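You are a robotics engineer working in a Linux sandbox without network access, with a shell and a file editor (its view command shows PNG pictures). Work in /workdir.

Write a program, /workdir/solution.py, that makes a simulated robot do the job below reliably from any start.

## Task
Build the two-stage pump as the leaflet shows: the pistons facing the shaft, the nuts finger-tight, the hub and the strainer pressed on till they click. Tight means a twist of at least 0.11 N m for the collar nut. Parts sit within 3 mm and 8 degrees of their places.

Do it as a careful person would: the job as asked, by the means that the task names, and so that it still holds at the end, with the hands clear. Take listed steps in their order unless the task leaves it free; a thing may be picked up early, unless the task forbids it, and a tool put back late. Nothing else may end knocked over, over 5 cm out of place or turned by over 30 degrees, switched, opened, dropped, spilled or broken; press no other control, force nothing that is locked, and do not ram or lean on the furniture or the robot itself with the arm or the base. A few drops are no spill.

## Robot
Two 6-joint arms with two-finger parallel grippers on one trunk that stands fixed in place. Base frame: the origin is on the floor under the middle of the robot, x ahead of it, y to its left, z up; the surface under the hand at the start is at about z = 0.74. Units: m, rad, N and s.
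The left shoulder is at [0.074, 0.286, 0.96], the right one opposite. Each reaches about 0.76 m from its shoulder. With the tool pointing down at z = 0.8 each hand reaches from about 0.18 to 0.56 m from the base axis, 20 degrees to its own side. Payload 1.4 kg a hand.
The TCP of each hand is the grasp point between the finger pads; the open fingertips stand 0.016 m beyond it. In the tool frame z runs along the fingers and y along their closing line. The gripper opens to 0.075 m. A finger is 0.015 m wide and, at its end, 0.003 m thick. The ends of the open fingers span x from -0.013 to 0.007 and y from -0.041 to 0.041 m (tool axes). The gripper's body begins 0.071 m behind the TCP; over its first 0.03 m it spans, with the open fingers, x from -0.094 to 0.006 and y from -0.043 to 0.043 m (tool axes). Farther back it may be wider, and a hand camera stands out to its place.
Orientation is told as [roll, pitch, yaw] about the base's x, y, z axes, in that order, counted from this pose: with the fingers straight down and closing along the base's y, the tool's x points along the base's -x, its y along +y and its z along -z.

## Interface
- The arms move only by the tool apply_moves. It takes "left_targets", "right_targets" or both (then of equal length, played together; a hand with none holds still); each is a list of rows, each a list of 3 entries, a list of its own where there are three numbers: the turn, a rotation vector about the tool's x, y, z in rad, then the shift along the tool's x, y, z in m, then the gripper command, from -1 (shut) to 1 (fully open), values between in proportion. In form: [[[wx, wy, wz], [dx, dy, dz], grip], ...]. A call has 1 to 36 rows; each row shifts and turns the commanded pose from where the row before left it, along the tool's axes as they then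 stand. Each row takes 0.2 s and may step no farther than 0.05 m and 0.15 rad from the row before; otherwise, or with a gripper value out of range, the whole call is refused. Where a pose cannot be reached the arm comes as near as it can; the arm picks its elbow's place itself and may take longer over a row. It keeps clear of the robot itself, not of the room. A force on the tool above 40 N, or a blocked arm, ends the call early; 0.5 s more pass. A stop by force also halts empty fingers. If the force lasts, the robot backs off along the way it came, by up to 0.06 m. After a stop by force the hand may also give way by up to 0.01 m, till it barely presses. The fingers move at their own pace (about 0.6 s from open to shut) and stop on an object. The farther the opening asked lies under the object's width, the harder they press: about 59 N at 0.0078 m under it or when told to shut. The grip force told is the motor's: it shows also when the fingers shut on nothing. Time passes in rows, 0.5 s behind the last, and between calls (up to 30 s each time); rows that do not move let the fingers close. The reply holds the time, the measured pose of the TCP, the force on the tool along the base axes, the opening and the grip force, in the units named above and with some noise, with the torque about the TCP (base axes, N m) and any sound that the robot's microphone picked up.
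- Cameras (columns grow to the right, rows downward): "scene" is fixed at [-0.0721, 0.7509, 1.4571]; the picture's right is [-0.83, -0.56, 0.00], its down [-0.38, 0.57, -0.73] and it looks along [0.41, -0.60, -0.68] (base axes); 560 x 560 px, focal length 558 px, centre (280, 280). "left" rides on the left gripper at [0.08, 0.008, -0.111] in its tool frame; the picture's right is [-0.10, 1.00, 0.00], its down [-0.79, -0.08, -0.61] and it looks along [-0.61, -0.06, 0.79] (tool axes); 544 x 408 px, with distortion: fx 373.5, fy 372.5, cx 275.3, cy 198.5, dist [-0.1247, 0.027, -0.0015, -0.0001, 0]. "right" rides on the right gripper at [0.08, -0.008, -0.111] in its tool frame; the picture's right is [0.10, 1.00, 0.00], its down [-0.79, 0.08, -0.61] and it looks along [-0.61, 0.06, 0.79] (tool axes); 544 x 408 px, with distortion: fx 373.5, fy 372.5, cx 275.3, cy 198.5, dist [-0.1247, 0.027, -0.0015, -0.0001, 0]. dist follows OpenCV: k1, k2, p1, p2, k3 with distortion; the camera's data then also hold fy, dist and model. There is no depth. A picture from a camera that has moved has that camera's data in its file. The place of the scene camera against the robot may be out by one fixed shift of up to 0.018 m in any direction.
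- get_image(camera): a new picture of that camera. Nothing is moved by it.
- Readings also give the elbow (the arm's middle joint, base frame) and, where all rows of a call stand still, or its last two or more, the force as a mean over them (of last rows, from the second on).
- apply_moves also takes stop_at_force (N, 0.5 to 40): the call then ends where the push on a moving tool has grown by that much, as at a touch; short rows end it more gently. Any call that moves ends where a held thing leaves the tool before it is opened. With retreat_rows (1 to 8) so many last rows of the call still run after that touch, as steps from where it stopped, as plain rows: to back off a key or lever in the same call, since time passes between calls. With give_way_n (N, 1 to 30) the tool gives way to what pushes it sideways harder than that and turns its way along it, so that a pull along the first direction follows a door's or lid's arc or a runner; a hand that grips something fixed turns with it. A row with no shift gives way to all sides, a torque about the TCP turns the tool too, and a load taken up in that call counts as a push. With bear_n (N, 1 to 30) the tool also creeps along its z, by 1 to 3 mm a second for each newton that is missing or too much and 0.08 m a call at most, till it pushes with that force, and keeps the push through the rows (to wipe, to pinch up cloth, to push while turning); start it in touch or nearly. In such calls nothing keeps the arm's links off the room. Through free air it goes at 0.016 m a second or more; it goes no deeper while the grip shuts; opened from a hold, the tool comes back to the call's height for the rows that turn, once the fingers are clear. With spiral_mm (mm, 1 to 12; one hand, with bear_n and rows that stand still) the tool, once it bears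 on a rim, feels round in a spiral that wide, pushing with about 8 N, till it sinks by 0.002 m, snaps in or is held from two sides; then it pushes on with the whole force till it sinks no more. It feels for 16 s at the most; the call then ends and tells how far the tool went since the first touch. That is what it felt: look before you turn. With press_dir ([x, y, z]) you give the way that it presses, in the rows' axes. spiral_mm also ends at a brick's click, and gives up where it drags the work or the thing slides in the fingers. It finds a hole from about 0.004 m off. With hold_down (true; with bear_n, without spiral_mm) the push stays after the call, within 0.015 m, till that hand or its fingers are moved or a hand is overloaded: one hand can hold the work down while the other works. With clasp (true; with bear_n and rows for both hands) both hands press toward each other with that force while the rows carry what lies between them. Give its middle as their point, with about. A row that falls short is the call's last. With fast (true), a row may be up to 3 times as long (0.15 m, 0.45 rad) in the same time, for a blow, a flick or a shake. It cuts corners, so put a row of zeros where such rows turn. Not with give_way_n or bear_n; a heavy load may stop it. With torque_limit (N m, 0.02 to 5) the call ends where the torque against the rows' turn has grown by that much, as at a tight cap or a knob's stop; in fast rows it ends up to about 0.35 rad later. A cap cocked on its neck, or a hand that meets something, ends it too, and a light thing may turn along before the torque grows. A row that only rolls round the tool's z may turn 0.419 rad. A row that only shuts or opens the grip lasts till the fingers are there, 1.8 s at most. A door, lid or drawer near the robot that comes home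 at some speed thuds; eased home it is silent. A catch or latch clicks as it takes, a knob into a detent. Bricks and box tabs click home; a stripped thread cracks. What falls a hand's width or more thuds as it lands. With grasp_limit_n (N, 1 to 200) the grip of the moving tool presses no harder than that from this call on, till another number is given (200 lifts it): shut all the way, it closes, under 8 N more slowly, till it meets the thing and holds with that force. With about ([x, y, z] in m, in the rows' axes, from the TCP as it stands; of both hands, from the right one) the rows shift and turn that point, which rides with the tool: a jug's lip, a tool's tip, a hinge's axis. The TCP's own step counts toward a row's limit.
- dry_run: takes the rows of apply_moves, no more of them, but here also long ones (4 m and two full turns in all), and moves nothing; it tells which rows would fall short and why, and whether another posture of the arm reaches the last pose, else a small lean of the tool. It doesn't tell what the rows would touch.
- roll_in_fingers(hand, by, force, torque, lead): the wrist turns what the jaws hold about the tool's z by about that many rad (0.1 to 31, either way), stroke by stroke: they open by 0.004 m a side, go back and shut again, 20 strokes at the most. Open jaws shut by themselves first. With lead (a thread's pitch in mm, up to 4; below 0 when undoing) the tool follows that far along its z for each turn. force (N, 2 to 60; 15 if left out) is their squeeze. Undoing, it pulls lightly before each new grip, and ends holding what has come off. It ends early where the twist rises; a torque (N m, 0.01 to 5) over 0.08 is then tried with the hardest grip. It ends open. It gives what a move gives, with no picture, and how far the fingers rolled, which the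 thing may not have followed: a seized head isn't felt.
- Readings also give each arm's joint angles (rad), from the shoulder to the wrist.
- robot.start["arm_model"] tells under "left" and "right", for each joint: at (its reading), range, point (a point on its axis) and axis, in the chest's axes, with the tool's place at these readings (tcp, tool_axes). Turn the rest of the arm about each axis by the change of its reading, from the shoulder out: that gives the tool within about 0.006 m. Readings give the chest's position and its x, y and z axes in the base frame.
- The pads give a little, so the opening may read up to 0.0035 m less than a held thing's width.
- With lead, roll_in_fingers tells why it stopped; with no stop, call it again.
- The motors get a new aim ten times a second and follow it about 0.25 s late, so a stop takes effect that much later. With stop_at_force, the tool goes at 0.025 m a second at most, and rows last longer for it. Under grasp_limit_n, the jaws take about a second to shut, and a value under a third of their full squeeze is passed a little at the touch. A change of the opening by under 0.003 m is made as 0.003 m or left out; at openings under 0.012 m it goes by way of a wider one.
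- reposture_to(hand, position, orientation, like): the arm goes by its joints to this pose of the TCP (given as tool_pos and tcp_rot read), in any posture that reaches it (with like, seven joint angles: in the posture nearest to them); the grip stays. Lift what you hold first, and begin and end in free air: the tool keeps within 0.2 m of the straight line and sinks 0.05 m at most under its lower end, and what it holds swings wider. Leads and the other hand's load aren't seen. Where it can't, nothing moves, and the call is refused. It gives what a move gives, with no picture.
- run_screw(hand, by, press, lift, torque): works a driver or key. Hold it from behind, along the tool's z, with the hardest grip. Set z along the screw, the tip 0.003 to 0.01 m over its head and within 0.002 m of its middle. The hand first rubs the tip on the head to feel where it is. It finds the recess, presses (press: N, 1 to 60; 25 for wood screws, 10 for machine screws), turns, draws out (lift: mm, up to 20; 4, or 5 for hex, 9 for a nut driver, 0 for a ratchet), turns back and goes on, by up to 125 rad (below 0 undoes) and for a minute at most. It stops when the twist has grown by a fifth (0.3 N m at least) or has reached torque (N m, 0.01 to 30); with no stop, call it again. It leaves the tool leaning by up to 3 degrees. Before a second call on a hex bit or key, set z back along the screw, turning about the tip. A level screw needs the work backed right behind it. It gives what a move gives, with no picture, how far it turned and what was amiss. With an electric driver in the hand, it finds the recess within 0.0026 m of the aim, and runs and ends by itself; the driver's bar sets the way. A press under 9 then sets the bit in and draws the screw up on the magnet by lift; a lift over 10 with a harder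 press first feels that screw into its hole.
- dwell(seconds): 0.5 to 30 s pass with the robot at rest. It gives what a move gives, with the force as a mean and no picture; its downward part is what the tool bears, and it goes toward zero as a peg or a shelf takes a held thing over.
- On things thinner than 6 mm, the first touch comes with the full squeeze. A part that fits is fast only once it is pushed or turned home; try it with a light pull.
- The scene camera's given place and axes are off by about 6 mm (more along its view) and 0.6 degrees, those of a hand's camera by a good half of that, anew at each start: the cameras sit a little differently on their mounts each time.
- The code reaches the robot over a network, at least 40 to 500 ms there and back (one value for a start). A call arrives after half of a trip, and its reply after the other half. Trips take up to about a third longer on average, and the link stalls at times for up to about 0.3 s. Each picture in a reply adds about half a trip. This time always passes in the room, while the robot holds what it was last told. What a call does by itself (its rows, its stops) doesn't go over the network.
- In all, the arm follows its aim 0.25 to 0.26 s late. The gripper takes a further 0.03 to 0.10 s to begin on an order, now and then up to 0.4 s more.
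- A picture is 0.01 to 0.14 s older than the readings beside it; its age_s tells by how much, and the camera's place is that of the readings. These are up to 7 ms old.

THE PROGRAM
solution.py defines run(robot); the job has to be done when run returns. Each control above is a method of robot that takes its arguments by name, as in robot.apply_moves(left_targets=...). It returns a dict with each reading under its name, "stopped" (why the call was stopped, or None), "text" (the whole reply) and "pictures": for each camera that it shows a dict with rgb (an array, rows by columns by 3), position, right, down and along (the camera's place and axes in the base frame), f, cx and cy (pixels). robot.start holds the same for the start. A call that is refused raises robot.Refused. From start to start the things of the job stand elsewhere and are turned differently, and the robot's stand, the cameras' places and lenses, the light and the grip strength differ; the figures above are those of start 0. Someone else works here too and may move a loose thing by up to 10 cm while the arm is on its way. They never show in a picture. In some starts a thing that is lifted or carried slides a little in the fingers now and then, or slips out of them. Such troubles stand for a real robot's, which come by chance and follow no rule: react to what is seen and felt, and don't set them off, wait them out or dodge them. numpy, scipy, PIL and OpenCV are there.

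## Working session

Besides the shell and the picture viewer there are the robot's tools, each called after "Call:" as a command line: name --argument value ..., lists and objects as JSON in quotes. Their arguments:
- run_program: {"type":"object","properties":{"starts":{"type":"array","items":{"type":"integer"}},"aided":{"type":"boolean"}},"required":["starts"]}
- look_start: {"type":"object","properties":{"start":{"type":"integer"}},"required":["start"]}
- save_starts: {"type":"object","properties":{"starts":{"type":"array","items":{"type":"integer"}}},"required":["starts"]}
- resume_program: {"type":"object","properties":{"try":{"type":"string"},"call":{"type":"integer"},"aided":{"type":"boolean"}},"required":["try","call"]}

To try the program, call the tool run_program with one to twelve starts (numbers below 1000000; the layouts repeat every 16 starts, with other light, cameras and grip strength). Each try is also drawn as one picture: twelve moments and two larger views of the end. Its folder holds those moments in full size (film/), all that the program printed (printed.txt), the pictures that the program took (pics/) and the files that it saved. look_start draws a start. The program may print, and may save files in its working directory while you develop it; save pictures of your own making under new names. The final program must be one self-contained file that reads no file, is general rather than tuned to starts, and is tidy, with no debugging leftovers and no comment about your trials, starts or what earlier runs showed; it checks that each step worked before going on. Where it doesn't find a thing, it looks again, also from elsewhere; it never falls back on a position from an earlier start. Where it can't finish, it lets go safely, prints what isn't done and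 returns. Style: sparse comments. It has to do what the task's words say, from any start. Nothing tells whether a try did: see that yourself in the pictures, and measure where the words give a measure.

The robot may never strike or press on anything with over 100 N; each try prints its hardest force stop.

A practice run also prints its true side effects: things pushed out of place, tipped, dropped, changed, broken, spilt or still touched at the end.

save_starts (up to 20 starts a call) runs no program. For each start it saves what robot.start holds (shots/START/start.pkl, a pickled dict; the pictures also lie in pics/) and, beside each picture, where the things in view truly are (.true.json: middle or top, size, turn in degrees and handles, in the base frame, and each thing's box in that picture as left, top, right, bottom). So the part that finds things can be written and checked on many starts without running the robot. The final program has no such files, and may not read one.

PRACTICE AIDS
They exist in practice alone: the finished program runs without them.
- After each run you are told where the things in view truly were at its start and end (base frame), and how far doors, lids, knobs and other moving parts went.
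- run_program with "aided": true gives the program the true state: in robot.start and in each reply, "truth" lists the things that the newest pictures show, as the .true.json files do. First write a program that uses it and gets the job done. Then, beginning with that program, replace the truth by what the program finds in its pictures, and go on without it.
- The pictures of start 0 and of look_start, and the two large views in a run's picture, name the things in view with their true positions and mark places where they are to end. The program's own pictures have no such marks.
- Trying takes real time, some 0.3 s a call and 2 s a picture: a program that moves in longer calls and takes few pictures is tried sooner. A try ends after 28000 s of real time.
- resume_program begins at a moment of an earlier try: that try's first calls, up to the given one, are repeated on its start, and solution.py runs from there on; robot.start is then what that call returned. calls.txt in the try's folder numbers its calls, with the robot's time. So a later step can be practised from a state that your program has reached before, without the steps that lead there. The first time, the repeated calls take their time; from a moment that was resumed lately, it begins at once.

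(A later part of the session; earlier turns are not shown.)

View /workdir/tmp/v.png

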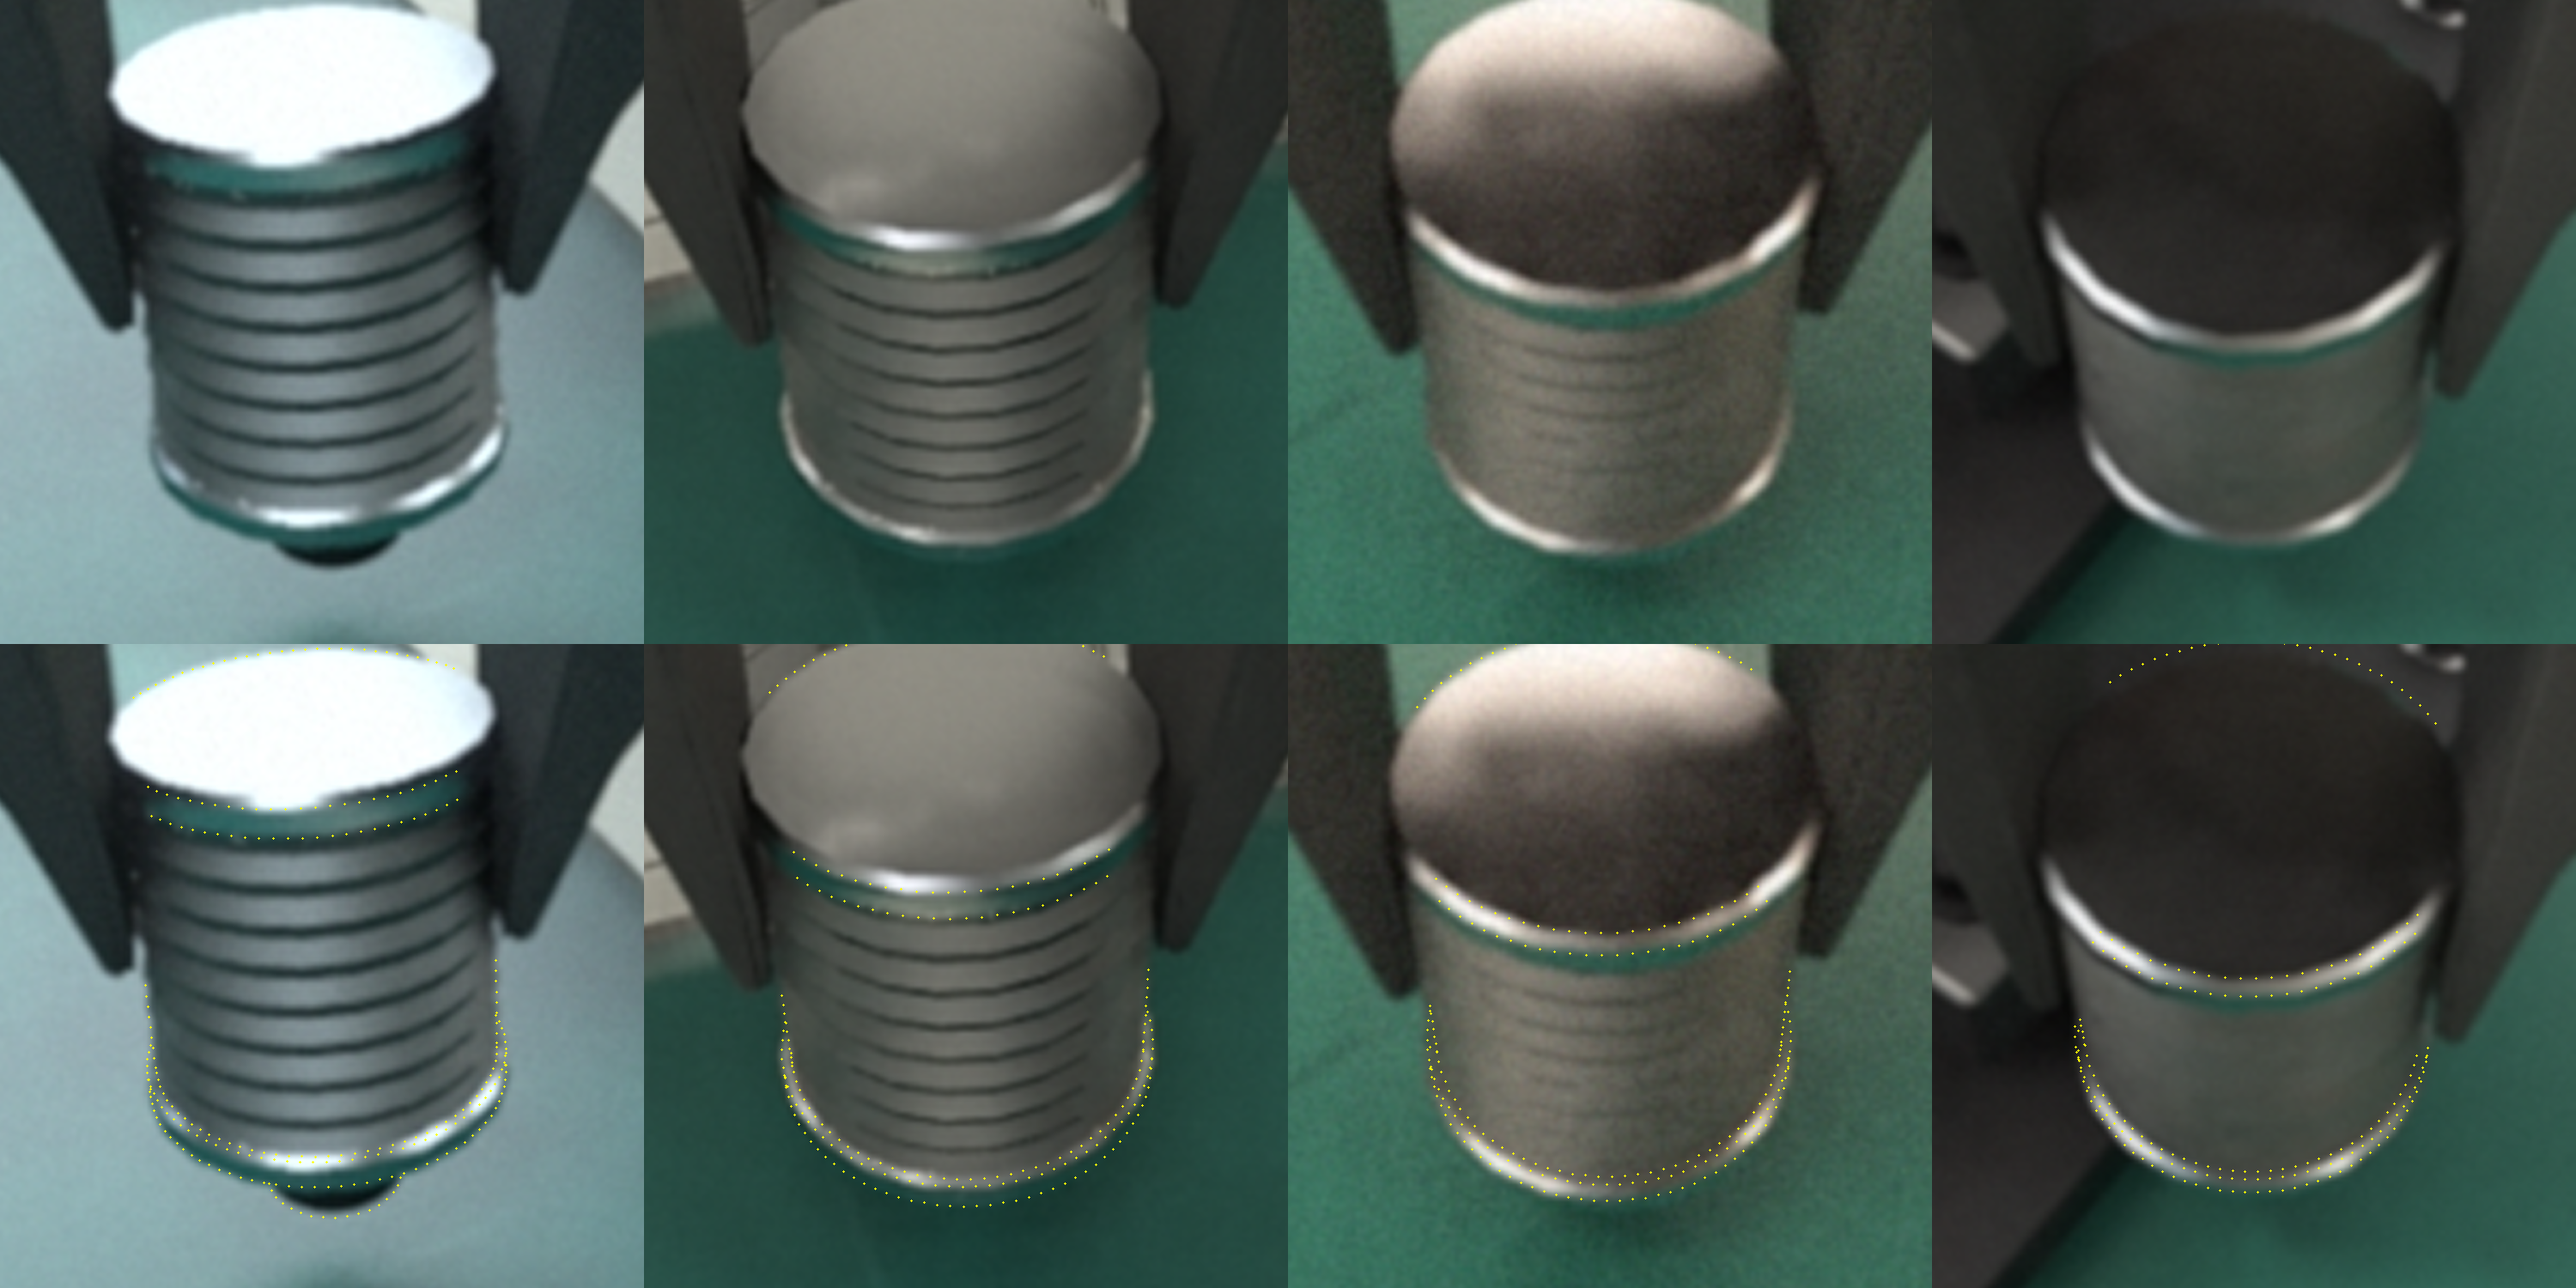

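```bash
cd /workdir; awk '$1>=400 && $1<=716' runs/035_start42/log.txt | grep -v "  pump \|  held \|  seen\|  part \|align" | cut -c1-190
```

```text
 404   closed 12.1 13 0 [-0.3 0.2 0.5 -0.0 -0.5 -1.8] [1.0 -0.3 2.8]
 435   press 7.77 [-0.7 -0.0 -7.2 -3.7 5.9 -1.8] [0.1 -0.4 5.5] 
 438   tug 1.31 [-3.8 -3.3 -4.1] 12.1
 439   tug 1.81 [-3.8 -3.2 -6.2] 12.1
 440   tug 2.93 [-2.5 -1.5 -11.0] 12.1
 444 spanner left 2.34 60 pitch 27.8
 447   fitted collar nut 0.481 130 [0.2 0.1 2.2 -0.0 0.0 -19.9] [40.9 -23.4 95.2 -0.0 0.0 -271.2]
 447   askew 0.512 [1.2 -0.9 9.6] 0.262
 457   fitted collar nut 0.409 107 [0.0 -0.1 -2.7 0.0 -0.0 -270.7] [40.9 -23.5 92.5 0.0 0.0 -541.9]
 457   askew 0.454 [0.8 -0.4 7.6] 1.39
 457   spun 6.46 [-0.119 0.664 1.494] 787
 461   fitted collar nut 0.418 121 [0.1 -0.1 -2.5 0.0 0.0 -1.8] [40.9 -23.7 89.9 0.0 -0.0 -543.6]
 461   askew 0.424 [-0.4 -0.2 5.9] 2.08
 461   spun 3.94 [0.880 0.848 0.135] 816
 465   fitted collar nut 0.426 102 [0.0 0.0 -1.9 0.0 0.0 32.8] [41.0 -23.7 88.0 0.0 -0.0 -510.8]
 465   askew 0.344 [-1.8 -0.3 6.9] 14.2
 465   spun 2.03 [1.396 0.462 -0.169] 844
 466   pull 0 0.997 12.1 [-0.050 0.110 0.010] [-2.8 1.4 -1.4] stopped in row 3 (left hand): the torque grew by the amount asked; the commanded pose is now the measured one 
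 467   pull 0.997 1.59 12.1 [0.050 -0.090 0.030] [-3.3 1.5 -2.9] stopped in row 3 (left hand): the torque grew by the amount asked; the commanded pose is now the measured one 
 469   fitted collar nut 0.358 116 [-0.1 0.3 1.3 -0.0 -0.0 -84.1] [41.0 -23.4 89.3 0.0 -0.0 -594.9]
 469   askew 0.375 [-1.7 0.4 7.0] 8.9
 470   tight True 3.31
 470 TROUBLE the nut isn't tight on the carrier 
 472   fitted collar nut 0 0 [0.000 0.000 0.000 0.000 0.000 0.000] [41.0 -23.4 89.3 0.0 -0.0 -594.9]
 472   askew 0 [-0.0 -0.9 7.9] 9
 475   fitted collar nut 0.643 108 [0.2 -0.1 -1.6 0.0 0.0 69.0] [41.1 -23.6 87.8 0.0 0.0 -526.0]
 475 spanner left 2.67 60 pitch 24.2
 478   fitted collar nut 0.581 108 [0.1 -0.1 0.6 0.0 -0.0 14.0] [41.1 -23.6 88.3 0.0 -0.0 -512.0]
 483   pull 0 0.378 12.1 [-0.120 0.040 0.010] [-3.3 2.0 0.3] stopped in row 3 (left hand): the torque grew by the amount asked; the commanded pose is now the measured one 
 484   pull 0.378 0.888 12.1 [-0.010 -0.110 0.050] [-5.1 1.6 -0.1] stopped in row 3 (left hand): the torque grew by the amount asked; the commanded pose is now the measured one 
 486   fitted collar nut 0.532 104 [0.1 -0.1 -0.2 0.0 -0.0 -3.2] [41.1 -23.7 88.1 0.0 -0.0 -515.1]
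 487   tight True 2.1
 487 STATE 9 real 911 s sim 884
 487 collar nut right 2.97 True tool [27.8 0.0] [0.643 -0.164 0.748] 13
 501   closed 12.1 13 0 [2.4 -0.6 1.3 1.5 8.2 -1.6] [-2.8 -0.5 -0.3]
 524   press 8.22 [1.2 -0.5 -7.7 -5.3 -0.9 -0.2] [0.6 -0.1 4.8] 
 527   tug 0.891 [-1.3 -3.5 -6.6] 11.8
 531 spanner left 0.792 120 pitch 13.9
 534   fitted collar nut 0.488 127 [0.1 0.0 2.0 -0.0 0.0 25.0] [-40.6 -23.5 94.8 -0.0 0.0 293.9]
 534   askew 0.531 [1.3 -0.6 8.9] 1.84
 542   fitted collar nut 0.513 129 [0.0 -0.3 -2.5 0.0 -0.0 -226.4] [-40.5 -23.8 92.4 0.0 0.0 67.6]
 542   spun 6.35 [-0.3 0.7 -1.6] 972
 546   fitted collar nut 0.549 128 [0.0 -0.1 -2.6 0.0 -0.0 -52.5] [-40.5 -23.8 89.8 0.0 -0.0 15.1]
 546   spun 3.79 [-0.6 1.2 -2.7] 992
 549   fitted collar nut 0.614 107 [-0.0 0.0 -1.3 0.0 -0.0 -221.8] [-40.5 -23.8 88.5 0.0 -0.0 -206.7]
 549   spun 2.51 [-0.8 1.1 -2.1] 1.01e+03
 550 TROUBLE the nut doesn't run freely 
 553   fitted collar nut 0 0 [0.000 0.000 0.000 0.000 0.000 0.000] [-40.5 -23.8 88.5 0.0 -0.0 -206.7]
 553   askew 0 [-0.0 -0.9 7.9] 9
 556   fitted collar nut 0.645 113 [0.1 -0.1 0.1 0.0 0.0 116.2] [-40.4 -23.9 88.6 0.0 0.0 -90.5]
 556 spanner left 0.683 120 pitch 13.9
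 559   fitted collar nut 0.646 108 [0.0 -0.1 -0.3 0.0 0.0 -39.2] [-40.4 -23.9 88.3 0.0 0.0 -129.7]
 567   pull 0 3.08 12.1 [0.150 -0.030 -0.100] [-2.9 1.4 -2.6] stopped in row 4 (left hand): the torque grew by the amount asked; the commanded pose is now the measured one 
 568   pull 3.08 4.42 12.1 [-0.060 0.030 0.090] [-2.6 1.4 -1.7] stopped in row 3 (left hand): the torque grew by the amount asked; the commanded pose is now the measured one 
 570   fitted collar nut 0.615 109 [-0.0 0.1 0.0 -0.0 -0.0 -28.4] [-40.4 -23.8 88.4 0.0 -0.0 -158.1]
 571   tight True 2.36
 571 STATE 10 real 1074 s sim 1.05e+03
 571 collar nut right 8.28 False tool [31.6 19.6] [0.633 -0.008 0.748] 13
 574 collar nut right 5.59 True tool [36.8 0.0] [0.633 -0.008 0.748] 13
 576 collar nut right 8.27 False tool [31.6 19.6] [0.636 -0.007 0.748] 13
 578 collar nut right 5.99 True tool [36.8 0.0] [0.634 -0.006 0.748] 13
 591   closed 12.1 13 0 [1.8 -0.9 0.2 -0.1 -0.3 2.2] [-2.0 -0.9 -0.2]
 607   press 7.33 [-1.6 -1.8 -6.6 -10.9 9.6 3.0] [-1.8 -1.6 7.1] 
 610   tug 1.28 [-2.4 -3.9 -4.7] 12.1
 611   tug 1.87 [0.1 -2.5 -8.5] 12.1
 615 spanner left 0.856 120 pitch 13.9
 618   fitted collar nut 0.512 134 [0.0 -0.0 1.9 0.0 0.0 -7.3] [0.0 47.0 95.2 0.0 0.0 -530.0]
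 624   fitted collar nut 0.534 126 [0.1 -0.1 -2.3 0.0 0.0 15.3] [0.1 46.8 92.8 0.0 0.0 -514.6]
 624   spun 6.85 [-0.6 0.5 -1.7] 1.15e+03
 628   fitted collar nut 0.547 127 [0.1 -0.0 -2.4 0.0 0.0 -250.5] [0.1 46.7 90.4 0.0 0.0 -765.2]
 628   spun 4.44 [-0.636 0.379 -0.888] 1.17e+03
 632   fitted collar nut 0.633 108 [0.0 0.0 -1.9 0.0 0.0 488.6] [0.2 46.7 88.5 0.0 0.0 -276.6]
 632   spun 2.52 [-0.644 0.367 -0.977] 1.19e+03
 633 TROUBLE the nut doesn't run freely 
 636   fitted collar nut 0 0 [0.000 0.000 0.000 0.000 0.000 0.000] [0.2 46.7 88.5 0.0 0.0 -276.6]
 636   askew 0 [-0.0 -0.9 7.9] 9
 640   fitted collar nut 0.665 107 [0.1 -0.0 -0.0 0.0 0.0 24.5] [0.2 46.7 88.5 0.0 0.0 -252.1]
 640 spanner left 0.763 120 pitch 13.9
 643   fitted collar nut 0.62 111 [-0.013 0.102 0.023 -0.000 -0.000 0.862] [0.2 46.8 88.5 0.0 0.0 -251.2]
 651 TROUBLE the nut doesn't run freely 
 654   fitted collar nut 0 0 [0.000 0.000 0.000 0.000 0.000 0.000] [0.2 46.8 88.5 0.0 0.0 -251.2]
 654   askew 0 [-0.0 -0.9 7.9] 9
 658   fitted collar nut 0.658 107 [0.1 -0.0 -0.1 0.0 0.0 7.9] [0.3 46.8 88.4 0.0 0.0 -243.3]
 658 spanner left 0.749 120 pitch 13.9
 661   fitted collar nut 0.621 111 [0.0 0.0 0.0 0.0 -0.0 -12.4] [0.3 46.8 88.4 0.0 0.0 -255.6]
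 670   fitted collar nut 0.629 103 [-0.0 0.1 -0.0 0.0 -0.0 -4.3] [0.3 46.8 88.4 0.0 -0.0 -260.0]
 670   spun 2.43 [-0.265 -0.907 1.093] 1.27e+03
 672   fitted collar nut 0.633 106 [0.0 -0.0 -0.0 0.0 -0.0 -8.6] [0.3 46.8 88.4 0.0 -0.0 -268.6]
 672   spun 2.39 [-0.243 -1.122 0.927] 1.28e+03
 673   pull 0 17.2 12.1 [0.050 -0.060 0.010] [-0.500 -0.400 0.900] stopped in row 4 (left hand): the torque grew by the amount asked; the commanded pose is now the measured one 
 674   pull 17.2 18 12.1 [-0.010 -0.050 -0.010] [-2.1 0.9 0.0] stopped in row 3 (left hand): the torque grew by the amount asked; the commanded pose is now the measured one 
 676   fitted collar nut 0.61 108 [0.0 0.0 0.1 -0.0 -0.0 -10.5] [0.3 46.9 88.4 0.0 -0.0 -279.1]
 677   tight True 2.45
 677 STATE 11 real 1282 s sim 1.29e+03
 677 shaft bearing left 0.714 True tool [13.9 0.0] [0.299 -0.167 0.745] 35
 689   closed 33.5 35 0 [-0.9 0.2 -1.1 0.2 -3.7 -0.8] [1.2 -3.3 0.0]
 695   down 0.112
 698 shaft bearing left 0.714 True tool [13.9 -0.0] [0.321 -0.060 0.745] 35
 708   closed 32.9 35 0 [-0.310 1.269 -0.599 -1.157 1.099 0.248] [-0.9 1.7 -0.4]
 714   down 0.338
```

```bash
cd /workdir; grep -h "mount\|pump at" runs/035_start42/log.txt | cut -c1-250; awk '$1>=659 && $1<=677' runs/035_start42/log.txt | grep "  pump"; egrep "^(550|633|651) " runs/035_start42/mycalls.txt | cut -c1-400; python dev/vv.py 035_start42 676 618 -n 2 -s 3; for r in runs/03[45]*; do echo $r $(grep -h "mount" $r/log.txt | awk '{print $3,$4,$5,$6,$7}' | tr '\n' ' ') $(egrep -A3 "spanner" $r/log.txt | grep "fitted collar" | sed 's/.*\] \[//' | awk '{printf "%.1f ", $3-86}') "|" $(grep "tight " $r/log.txt | grep -v TROUB| awk '{printf "%s ", $4}'); done
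```

```text
   6 mount left 0.525 [1.0 1.8 1.5 0.2 4.9 8.7]
  14 mount right 0.51 [1.3 0.2 0.0 2.7 1.5 0.6]
  49 pump at [0.495 0.047 0.740 0.000 0.000 -0.005] [6.6 -13.7 6.5 11.8 -5.1 7.3 -26.8 7.3 -18.6 -10.4 0.0 1.7 3.6 7.0 -3.7 -1.0 -0.7 -0.6 2.6 -1.9 -1.7 0.2] [6.8 -6.5 6.9 22.0 30.3 18.1 -5.0 5.9 -17.0 -3.3 0.0 -1.7 3.0 -3.4 -0.3 1.1 -0.2 0.2 1.7 -1.
 466   pull 0 0.997 12.1 [-0.050 0.110 0.010] [-2.8 1.4 -1.4] stopped in row 3 (left hand): the torque grew by the amount asked; the commanded pose is now the measured one 
 467   pull 0.997 1.59 12.1 [0.050 -0.090 0.030] [-3.3 1.5 -2.9] stopped in row 3 (left hand): the torque grew by the amount asked; the commanded pose is now the measured one 
 483   pull 0 0.378 12.1 [-0.120 0.040 0.010] [-3.3 2.0 0.3] stopped in row 3 (left hand): the torque grew by the amount asked; the commanded pose is now the measured one 
 484   pull 0.378 0.888 12.1 [-0.010 -0.110 0.050] [-5.1 1.6 -0.1] stopped in row 3 (left hand): the torque grew by the amount asked; the commanded pose is now the measured one 
 567   pull 0 3.08 12.1 [0.150 -0.030 -0.100] [-2.9 1.4 -2.6] stopped in row 4 (left hand): the torque grew by the amount asked; the commanded pose is now the measured one 
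 568   pull 3.08 4.42 12.1 [-0.060 0.030 0.090] [-2.6 1.4 -1.7] stopped in row 3 (left hand): the torque grew by the amount asked; the commanded pose is now the measured one 
 673   pull 0 17.2 12.1 [0.050 -0.060 0.010] [-0.500 -0.400 0.900] stopped in row 4 (left hand): the torque grew by the amount asked; the commanded pose is now the measured one 
 674   pull 17.2 18 12.1 [-0.010 -0.050 -0.010] [-2.1 0.9 0.0] stopped in row 3 (left hand): the torque grew by the amount asked; the commanded pose is now the measured one 
 661   pump 0.478 715 [-0.263 -0.389 -0.576 0.428 1.241 0.414] [0.2 0.1 0.2 1.6 2.5 2.5]
 670   pump 0.443 610 [1.1 1.3 -0.3 -0.6 0.0 2.1] [0.2 0.1 0.2 1.9 2.7 2.9]
 672   pump 0.46 615 [0.081 0.175 0.365 -0.694 -0.799 0.392] [0.2 0.1 0.2 1.9 2.6 2.9]
 676   pump 0.46 665 [-1.1 -2.1 0.1 0.9 0.4 -0.8] [0.2 0.1 0.2 1.5 2.6 2.3]
550 apply_moves left rows 26 {'fast': True} cpu 0.27 wall 12.48 sim 5.4 | [0.4657, 0.0172, 0.8549] [-1.9, 0.0, 1.4] [-0.02, -0.03, 0.03] op 0.0 | stopped in row 20 (left hand): the held thing left the tool; the commanded pose is now the measured one ['stopped in row 20 (left hand): the held thing left the tool; the commanded pose is now the measured one']
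633 apply_moves left rows 26 {'fast': True} cpu 0.59 wall 10.15 sim 6.3 | [0.5079, 0.0849, 0.8521] [-0.3, 0.3, -0.1] [0.01, -0.03, 0.0] op 0.0 | stopped in row 20 (left hand): the held thing left the tool; the commanded pose is now the measured one ['stopped in row 20 (left hand): the held thing left the tool; the commanded pose is now the measured one']
651 apply_moves left rows 26 {'fast': True} cpu 0.01 wall 3.73 sim 2.0 | [0.5086, 0.0897, 0.8539] [-1.8, -1.6, 0.5] [-0.03, -0.03, 0.03] op 0.0 | stopped in row 7 (left hand): the held thing left the tool; the commanded pose is now the measured one ['stopped in row 7 (left hand): the held thing left the tool; the commanded pose is now the measured one']
4
runs/034_start17 left 0.596 [0.0 0.2 2.1 right 0.568 [-2.8 0.9 -1.5 -0.483 47.2 12 [0.020 -0.100 47.2 50.8 12 [0.020 0.000 -0.823 89.3 12 [-0.020 -0.050 89.3 93.5 12 [-0.070 0.000 -1.05 78.3 12 [0.030 -0.010 78.3 82.7 12 [-0.130 0.070 7.0 6.6 7.2 | 0.788 0.687 0.763
runs/034_start18 left 0.594 [1.5 -1.0 1.6 right 0.559 [-0.1 -1.3 -8.7 -0.716 34.6 13.9 [0.100 0.030 34.6 38.2 13.9 [0.050 0.040 0 167 13.5 [0.010 0.150 -13.4 -10.8 13.5 [-0.010 -0.050 0 134 11.9 [-0.130 -0.060 134 138 11.9 [-0.050 0.160 7.5 7.7 8.1 | 0.934 1.29 0.612
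runs/034_start19 left 0.585 [3.8 0.3 -2.8 right 0.551 [-3.7 0.4 -1.3 |
runs/034_start20 left 0.579 [2.7 1.7 -5.9 right 0.542 [-1.9 0.9 0.2 -0.396 105 12 [0.100 0.120 -14.5 -10.3 12 [0.030 -0.040 -0.948 60.2 12.1 [0.010 -0.090 60.2 64.6 12 [0.060 0.060 -0.666 91.1 12.2 [0.080 -0.060 91.1 95.5 12.2 [-0.120 -0.130 6.9 5.7 6.3 | 0.0869 0.0769 0.766
runs/034_start21 left 0.573 [-3.5 1.1 2.5 right 0.505 [-0.1 4.7 -4.7 -0.399 30.9 11.9 [0.000 -0.070 30.9 34.6 11.9 [0.100 -0.100 -0.758 92.3 11.9 [0.010 -0.070 92.3 96.5 11.9 [0.020 -0.130 -0.684 142 11.9 [-0.060 -0.040 142 146 11.9 [-0.030 0.000 7.1 6.7 6.7 | 0.781 0.721 0.995
runs/034_start26 left 0.577 [-0.5 2.0 -1.0 right 0.491 [-0.6 1.8 0.9 -0.611 30.7 11.9 [-0.020 0.000 30.7 34.1 11.9 [-0.020 -0.020 -1.73 7.17 11.9 [0.000 0.110 7.17 11.3 11.9 [-0.050 0.110 7.4 6.4 4.8 | 0.527 0.249
runs/035_start27 left 0.603 [0.1 -7.4 -1.1 right 0.527 [1.3 -0.5 5.6 -0.573 60.8 12 [0.020 0.020 60.8 64.8 12 [-0.010 -0.030 -0.505 24.7 13.8 [-0.010 0.020 24.7 28.6 13.6 [0.080 -0.030 -0.727 75.9 12 [0.060 -0.060 75.9 80.2 12 [-0.030 -0.010 6.3 6.3 6.3 | 0.915 -0.397 0.503
runs/035_start29 left 0.559 [1.2 0.2 -6.1 right 0.484 [-1.5 1.7 -3.1 -0.67 34.5 11.8 [0.020 0.020 34.5 37.7 11.8 [-0.080 -0.060 -0.762 59.1 11.8 [0.120 0.050 59.1 62.8 11.8 [0.140 0.080 -0.581 58.9 11.8 [0.070 -0.010 58.9 63 11.8 [0.130 -0.100 7.9 6.7 7.3 | 1.18 0.671 0.954
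runs/035_start30 left 0.583 [3.2 2.2 1.4 right 0.537 [1.0 3.2 0.6 |
runs/035_start32 left 0.551 [-2.5 3.8 -3.6 right 0.583 [2.1 -0.3 -5.3 -0.476 60.7 12 [-0.040 0.050 60.7 64.5 12 [-0.100 -0.050 -1.18 73.8 12 [-0.030 -0.130 73.8 78 12 [-0.090 -0.060 -0.782 89.8 12 [-0.060 0.040 89.8 93.9 12 [-0.080 -0.010 6.7 6.4 6.8 | 1.01 0.0283 0.378
runs/035_start35 left 0.52 [-2.3 1.4 -5.6 right 0.543 [-0.0 1.3 -6.6 -0.823 14.8 11.8 [0.070 0.100 14.8 18.7 11.8 [0.010 0.150 -1.17 75.1 12.2 [-0.020 -0.050 75.1 79.1 12.2 [0.080 -0.050 0 77.9 12.2 [0.020 0.000 77.9 82.4 12.2 [-0.160 -0.150 7.3 6.4 8.1 | 0.855 0.719 0.955
runs/035_start42 left 0.525 [1.0 1.8 1.5 right 0.51 [1.3 0.2 0.0 0 0.997 12.1 [-0.050 0.110 0.997 1.59 12.1 [0.050 -0.090 0 0.378 12.1 [-0.120 0.040 0.378 0.888 12.1 [-0.010 -0.110 0 3.08 12.1 [0.150 -0.030 3.08 4.42 12.1 [-0.060 0.030 0 17.2 12.1 [0.050 -0.060 17.2 18 12.1 [-0.010 -0.050 9.2 2.3 8.8 2.3 9.2 2.5 2.4 | 3.31 2.1 2.36 2.45
```

View /workdir/tmp/v.png

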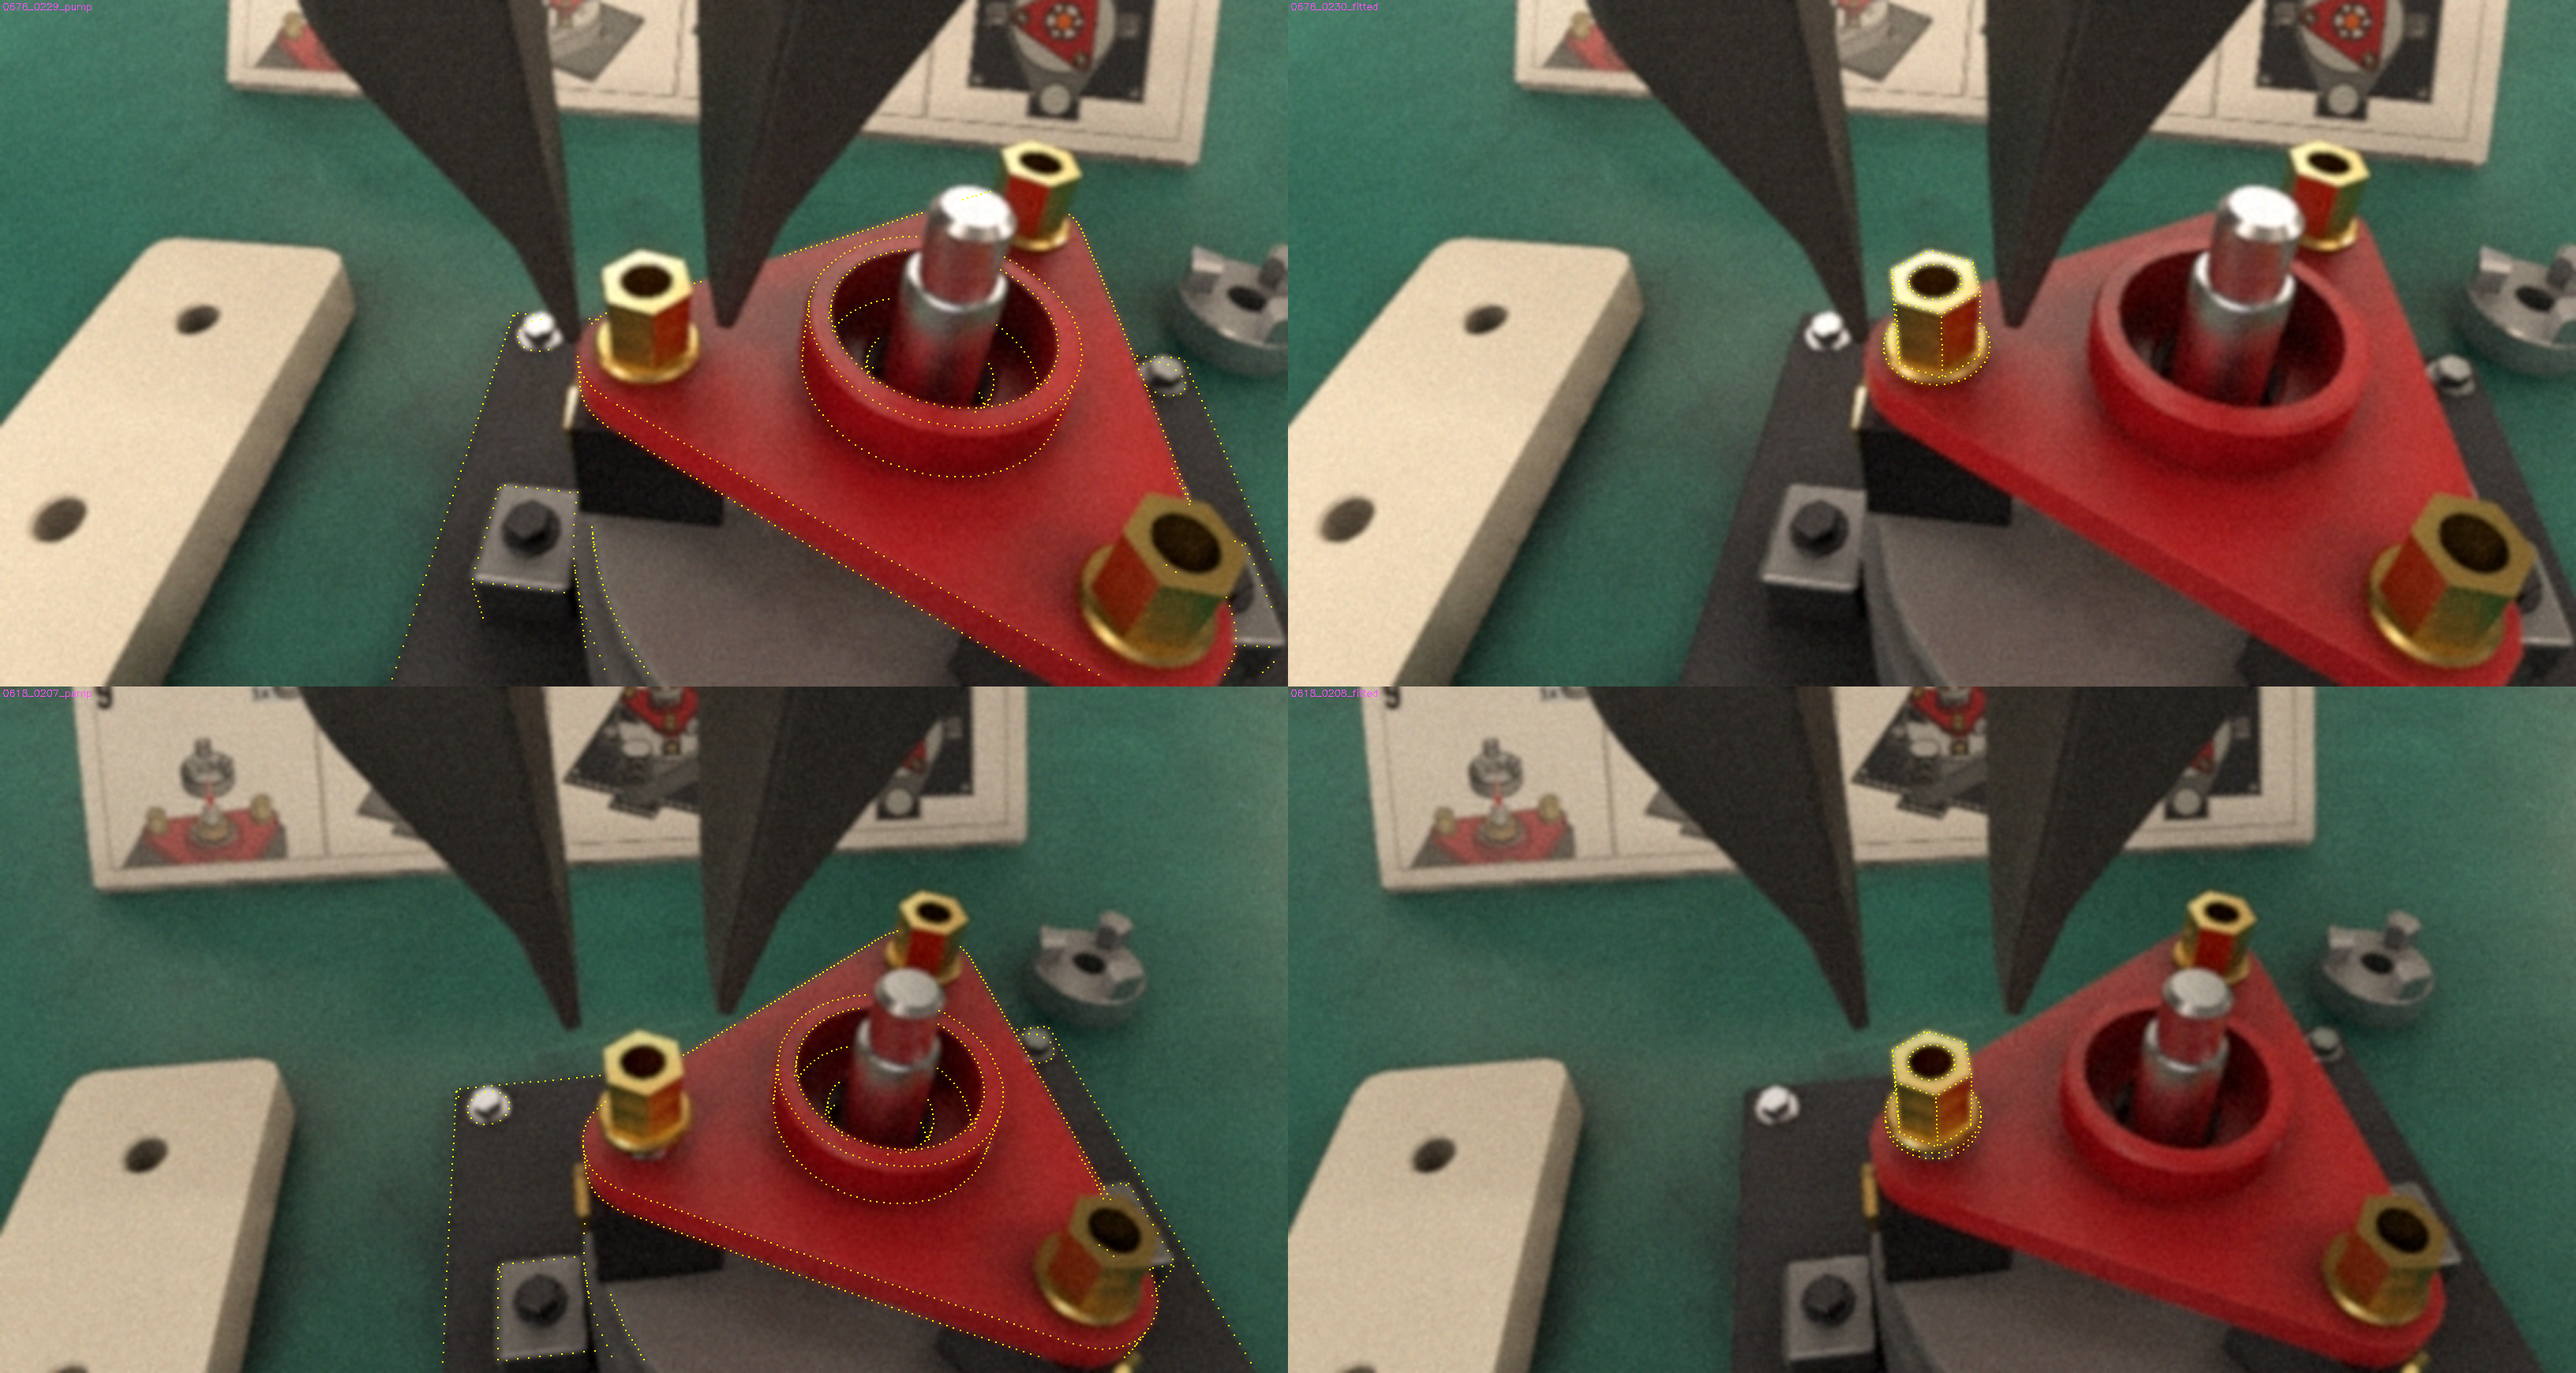

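```bash
cd /workdir && wc -l src/* && cat mk && ls runs | tail -12
```

```text
   108 src/00_base.py
   210 src/10_shape.py
   190 src/20_view.py
   114 src/25_parts.py
   124 src/30_chain.py
   279 src/40_arm.py
   292 src/50_scene.py
   237 src/55_detect.py
   279 src/60_plan.py
   250 src/70_survey.py
   367 src/75_handle.py
   108 src/77_nuts.py
   157 src/80_job.py
  2715 total
#!/bin/bash
# ./mk [dbg DRIVER] [-r RUN:TAG]   or   ./mk final
cd /workdir; python - "$@" <<'P'
import glob,sys,re,symtable,builtins,pickle
a=sys.argv[1:]; res=None
if '-r' in a:
    i=a.index('-r'); run,tag=a[i+1].split(':'); del a[i:i+2]
    d=glob.glob('/workdir/runs/%s*'%(run if '_' in run else '%03d_'%int(run)))[0]; res=f'{d}/state_{tag}.pkl'
    print(d.split('/')[-1],[l for l in open(d+'/log.txt') if 'STATE %s '%tag in l])
stop=99
if '-s' in a:
    i=a.index('-s'); stop=int(a[i+1]); del a[i:i+2]
final=a==['final']
parts=[open(f).read().strip('\n') for f in sorted(glob.glob('src/*.py'))+([] if final else ['dev/%s.py'%x for x in a])]
s='\n\n\n'.join(parts)+'\n'
s=''.join(l for l in s.splitlines(True) if not l.rstrip().endswith('#dbg')) if final else s+'RESUME=%r\nSTOP=%r\n'%(res,stop)
t=symtable.symtable(s,'s','exec'); g={x.get_name() for x in t.get_symbols() if x.is_assigned() or x.is_imported()}|set(dir(builtins))|({'CALLS'} if not final else set())
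def walk(t):
    for x in t.get_symbols():
        if x.is_global() and x.get_name() not in g and not x.is_declared_global() and x.get_name()!='JOB': print('UNDEFINED',t.get_name(),x.get_name())
    for c in t.get_children(): walk(c)
walk(t); open('solution.py','w').write(s); print(s.count('\n'),'lines')
P
034_start17
034_start18
034_start19
034_start20
034_start21
034_start26
035_start27
035_start29
035_start30
035_start32
035_start35
035_start42
```

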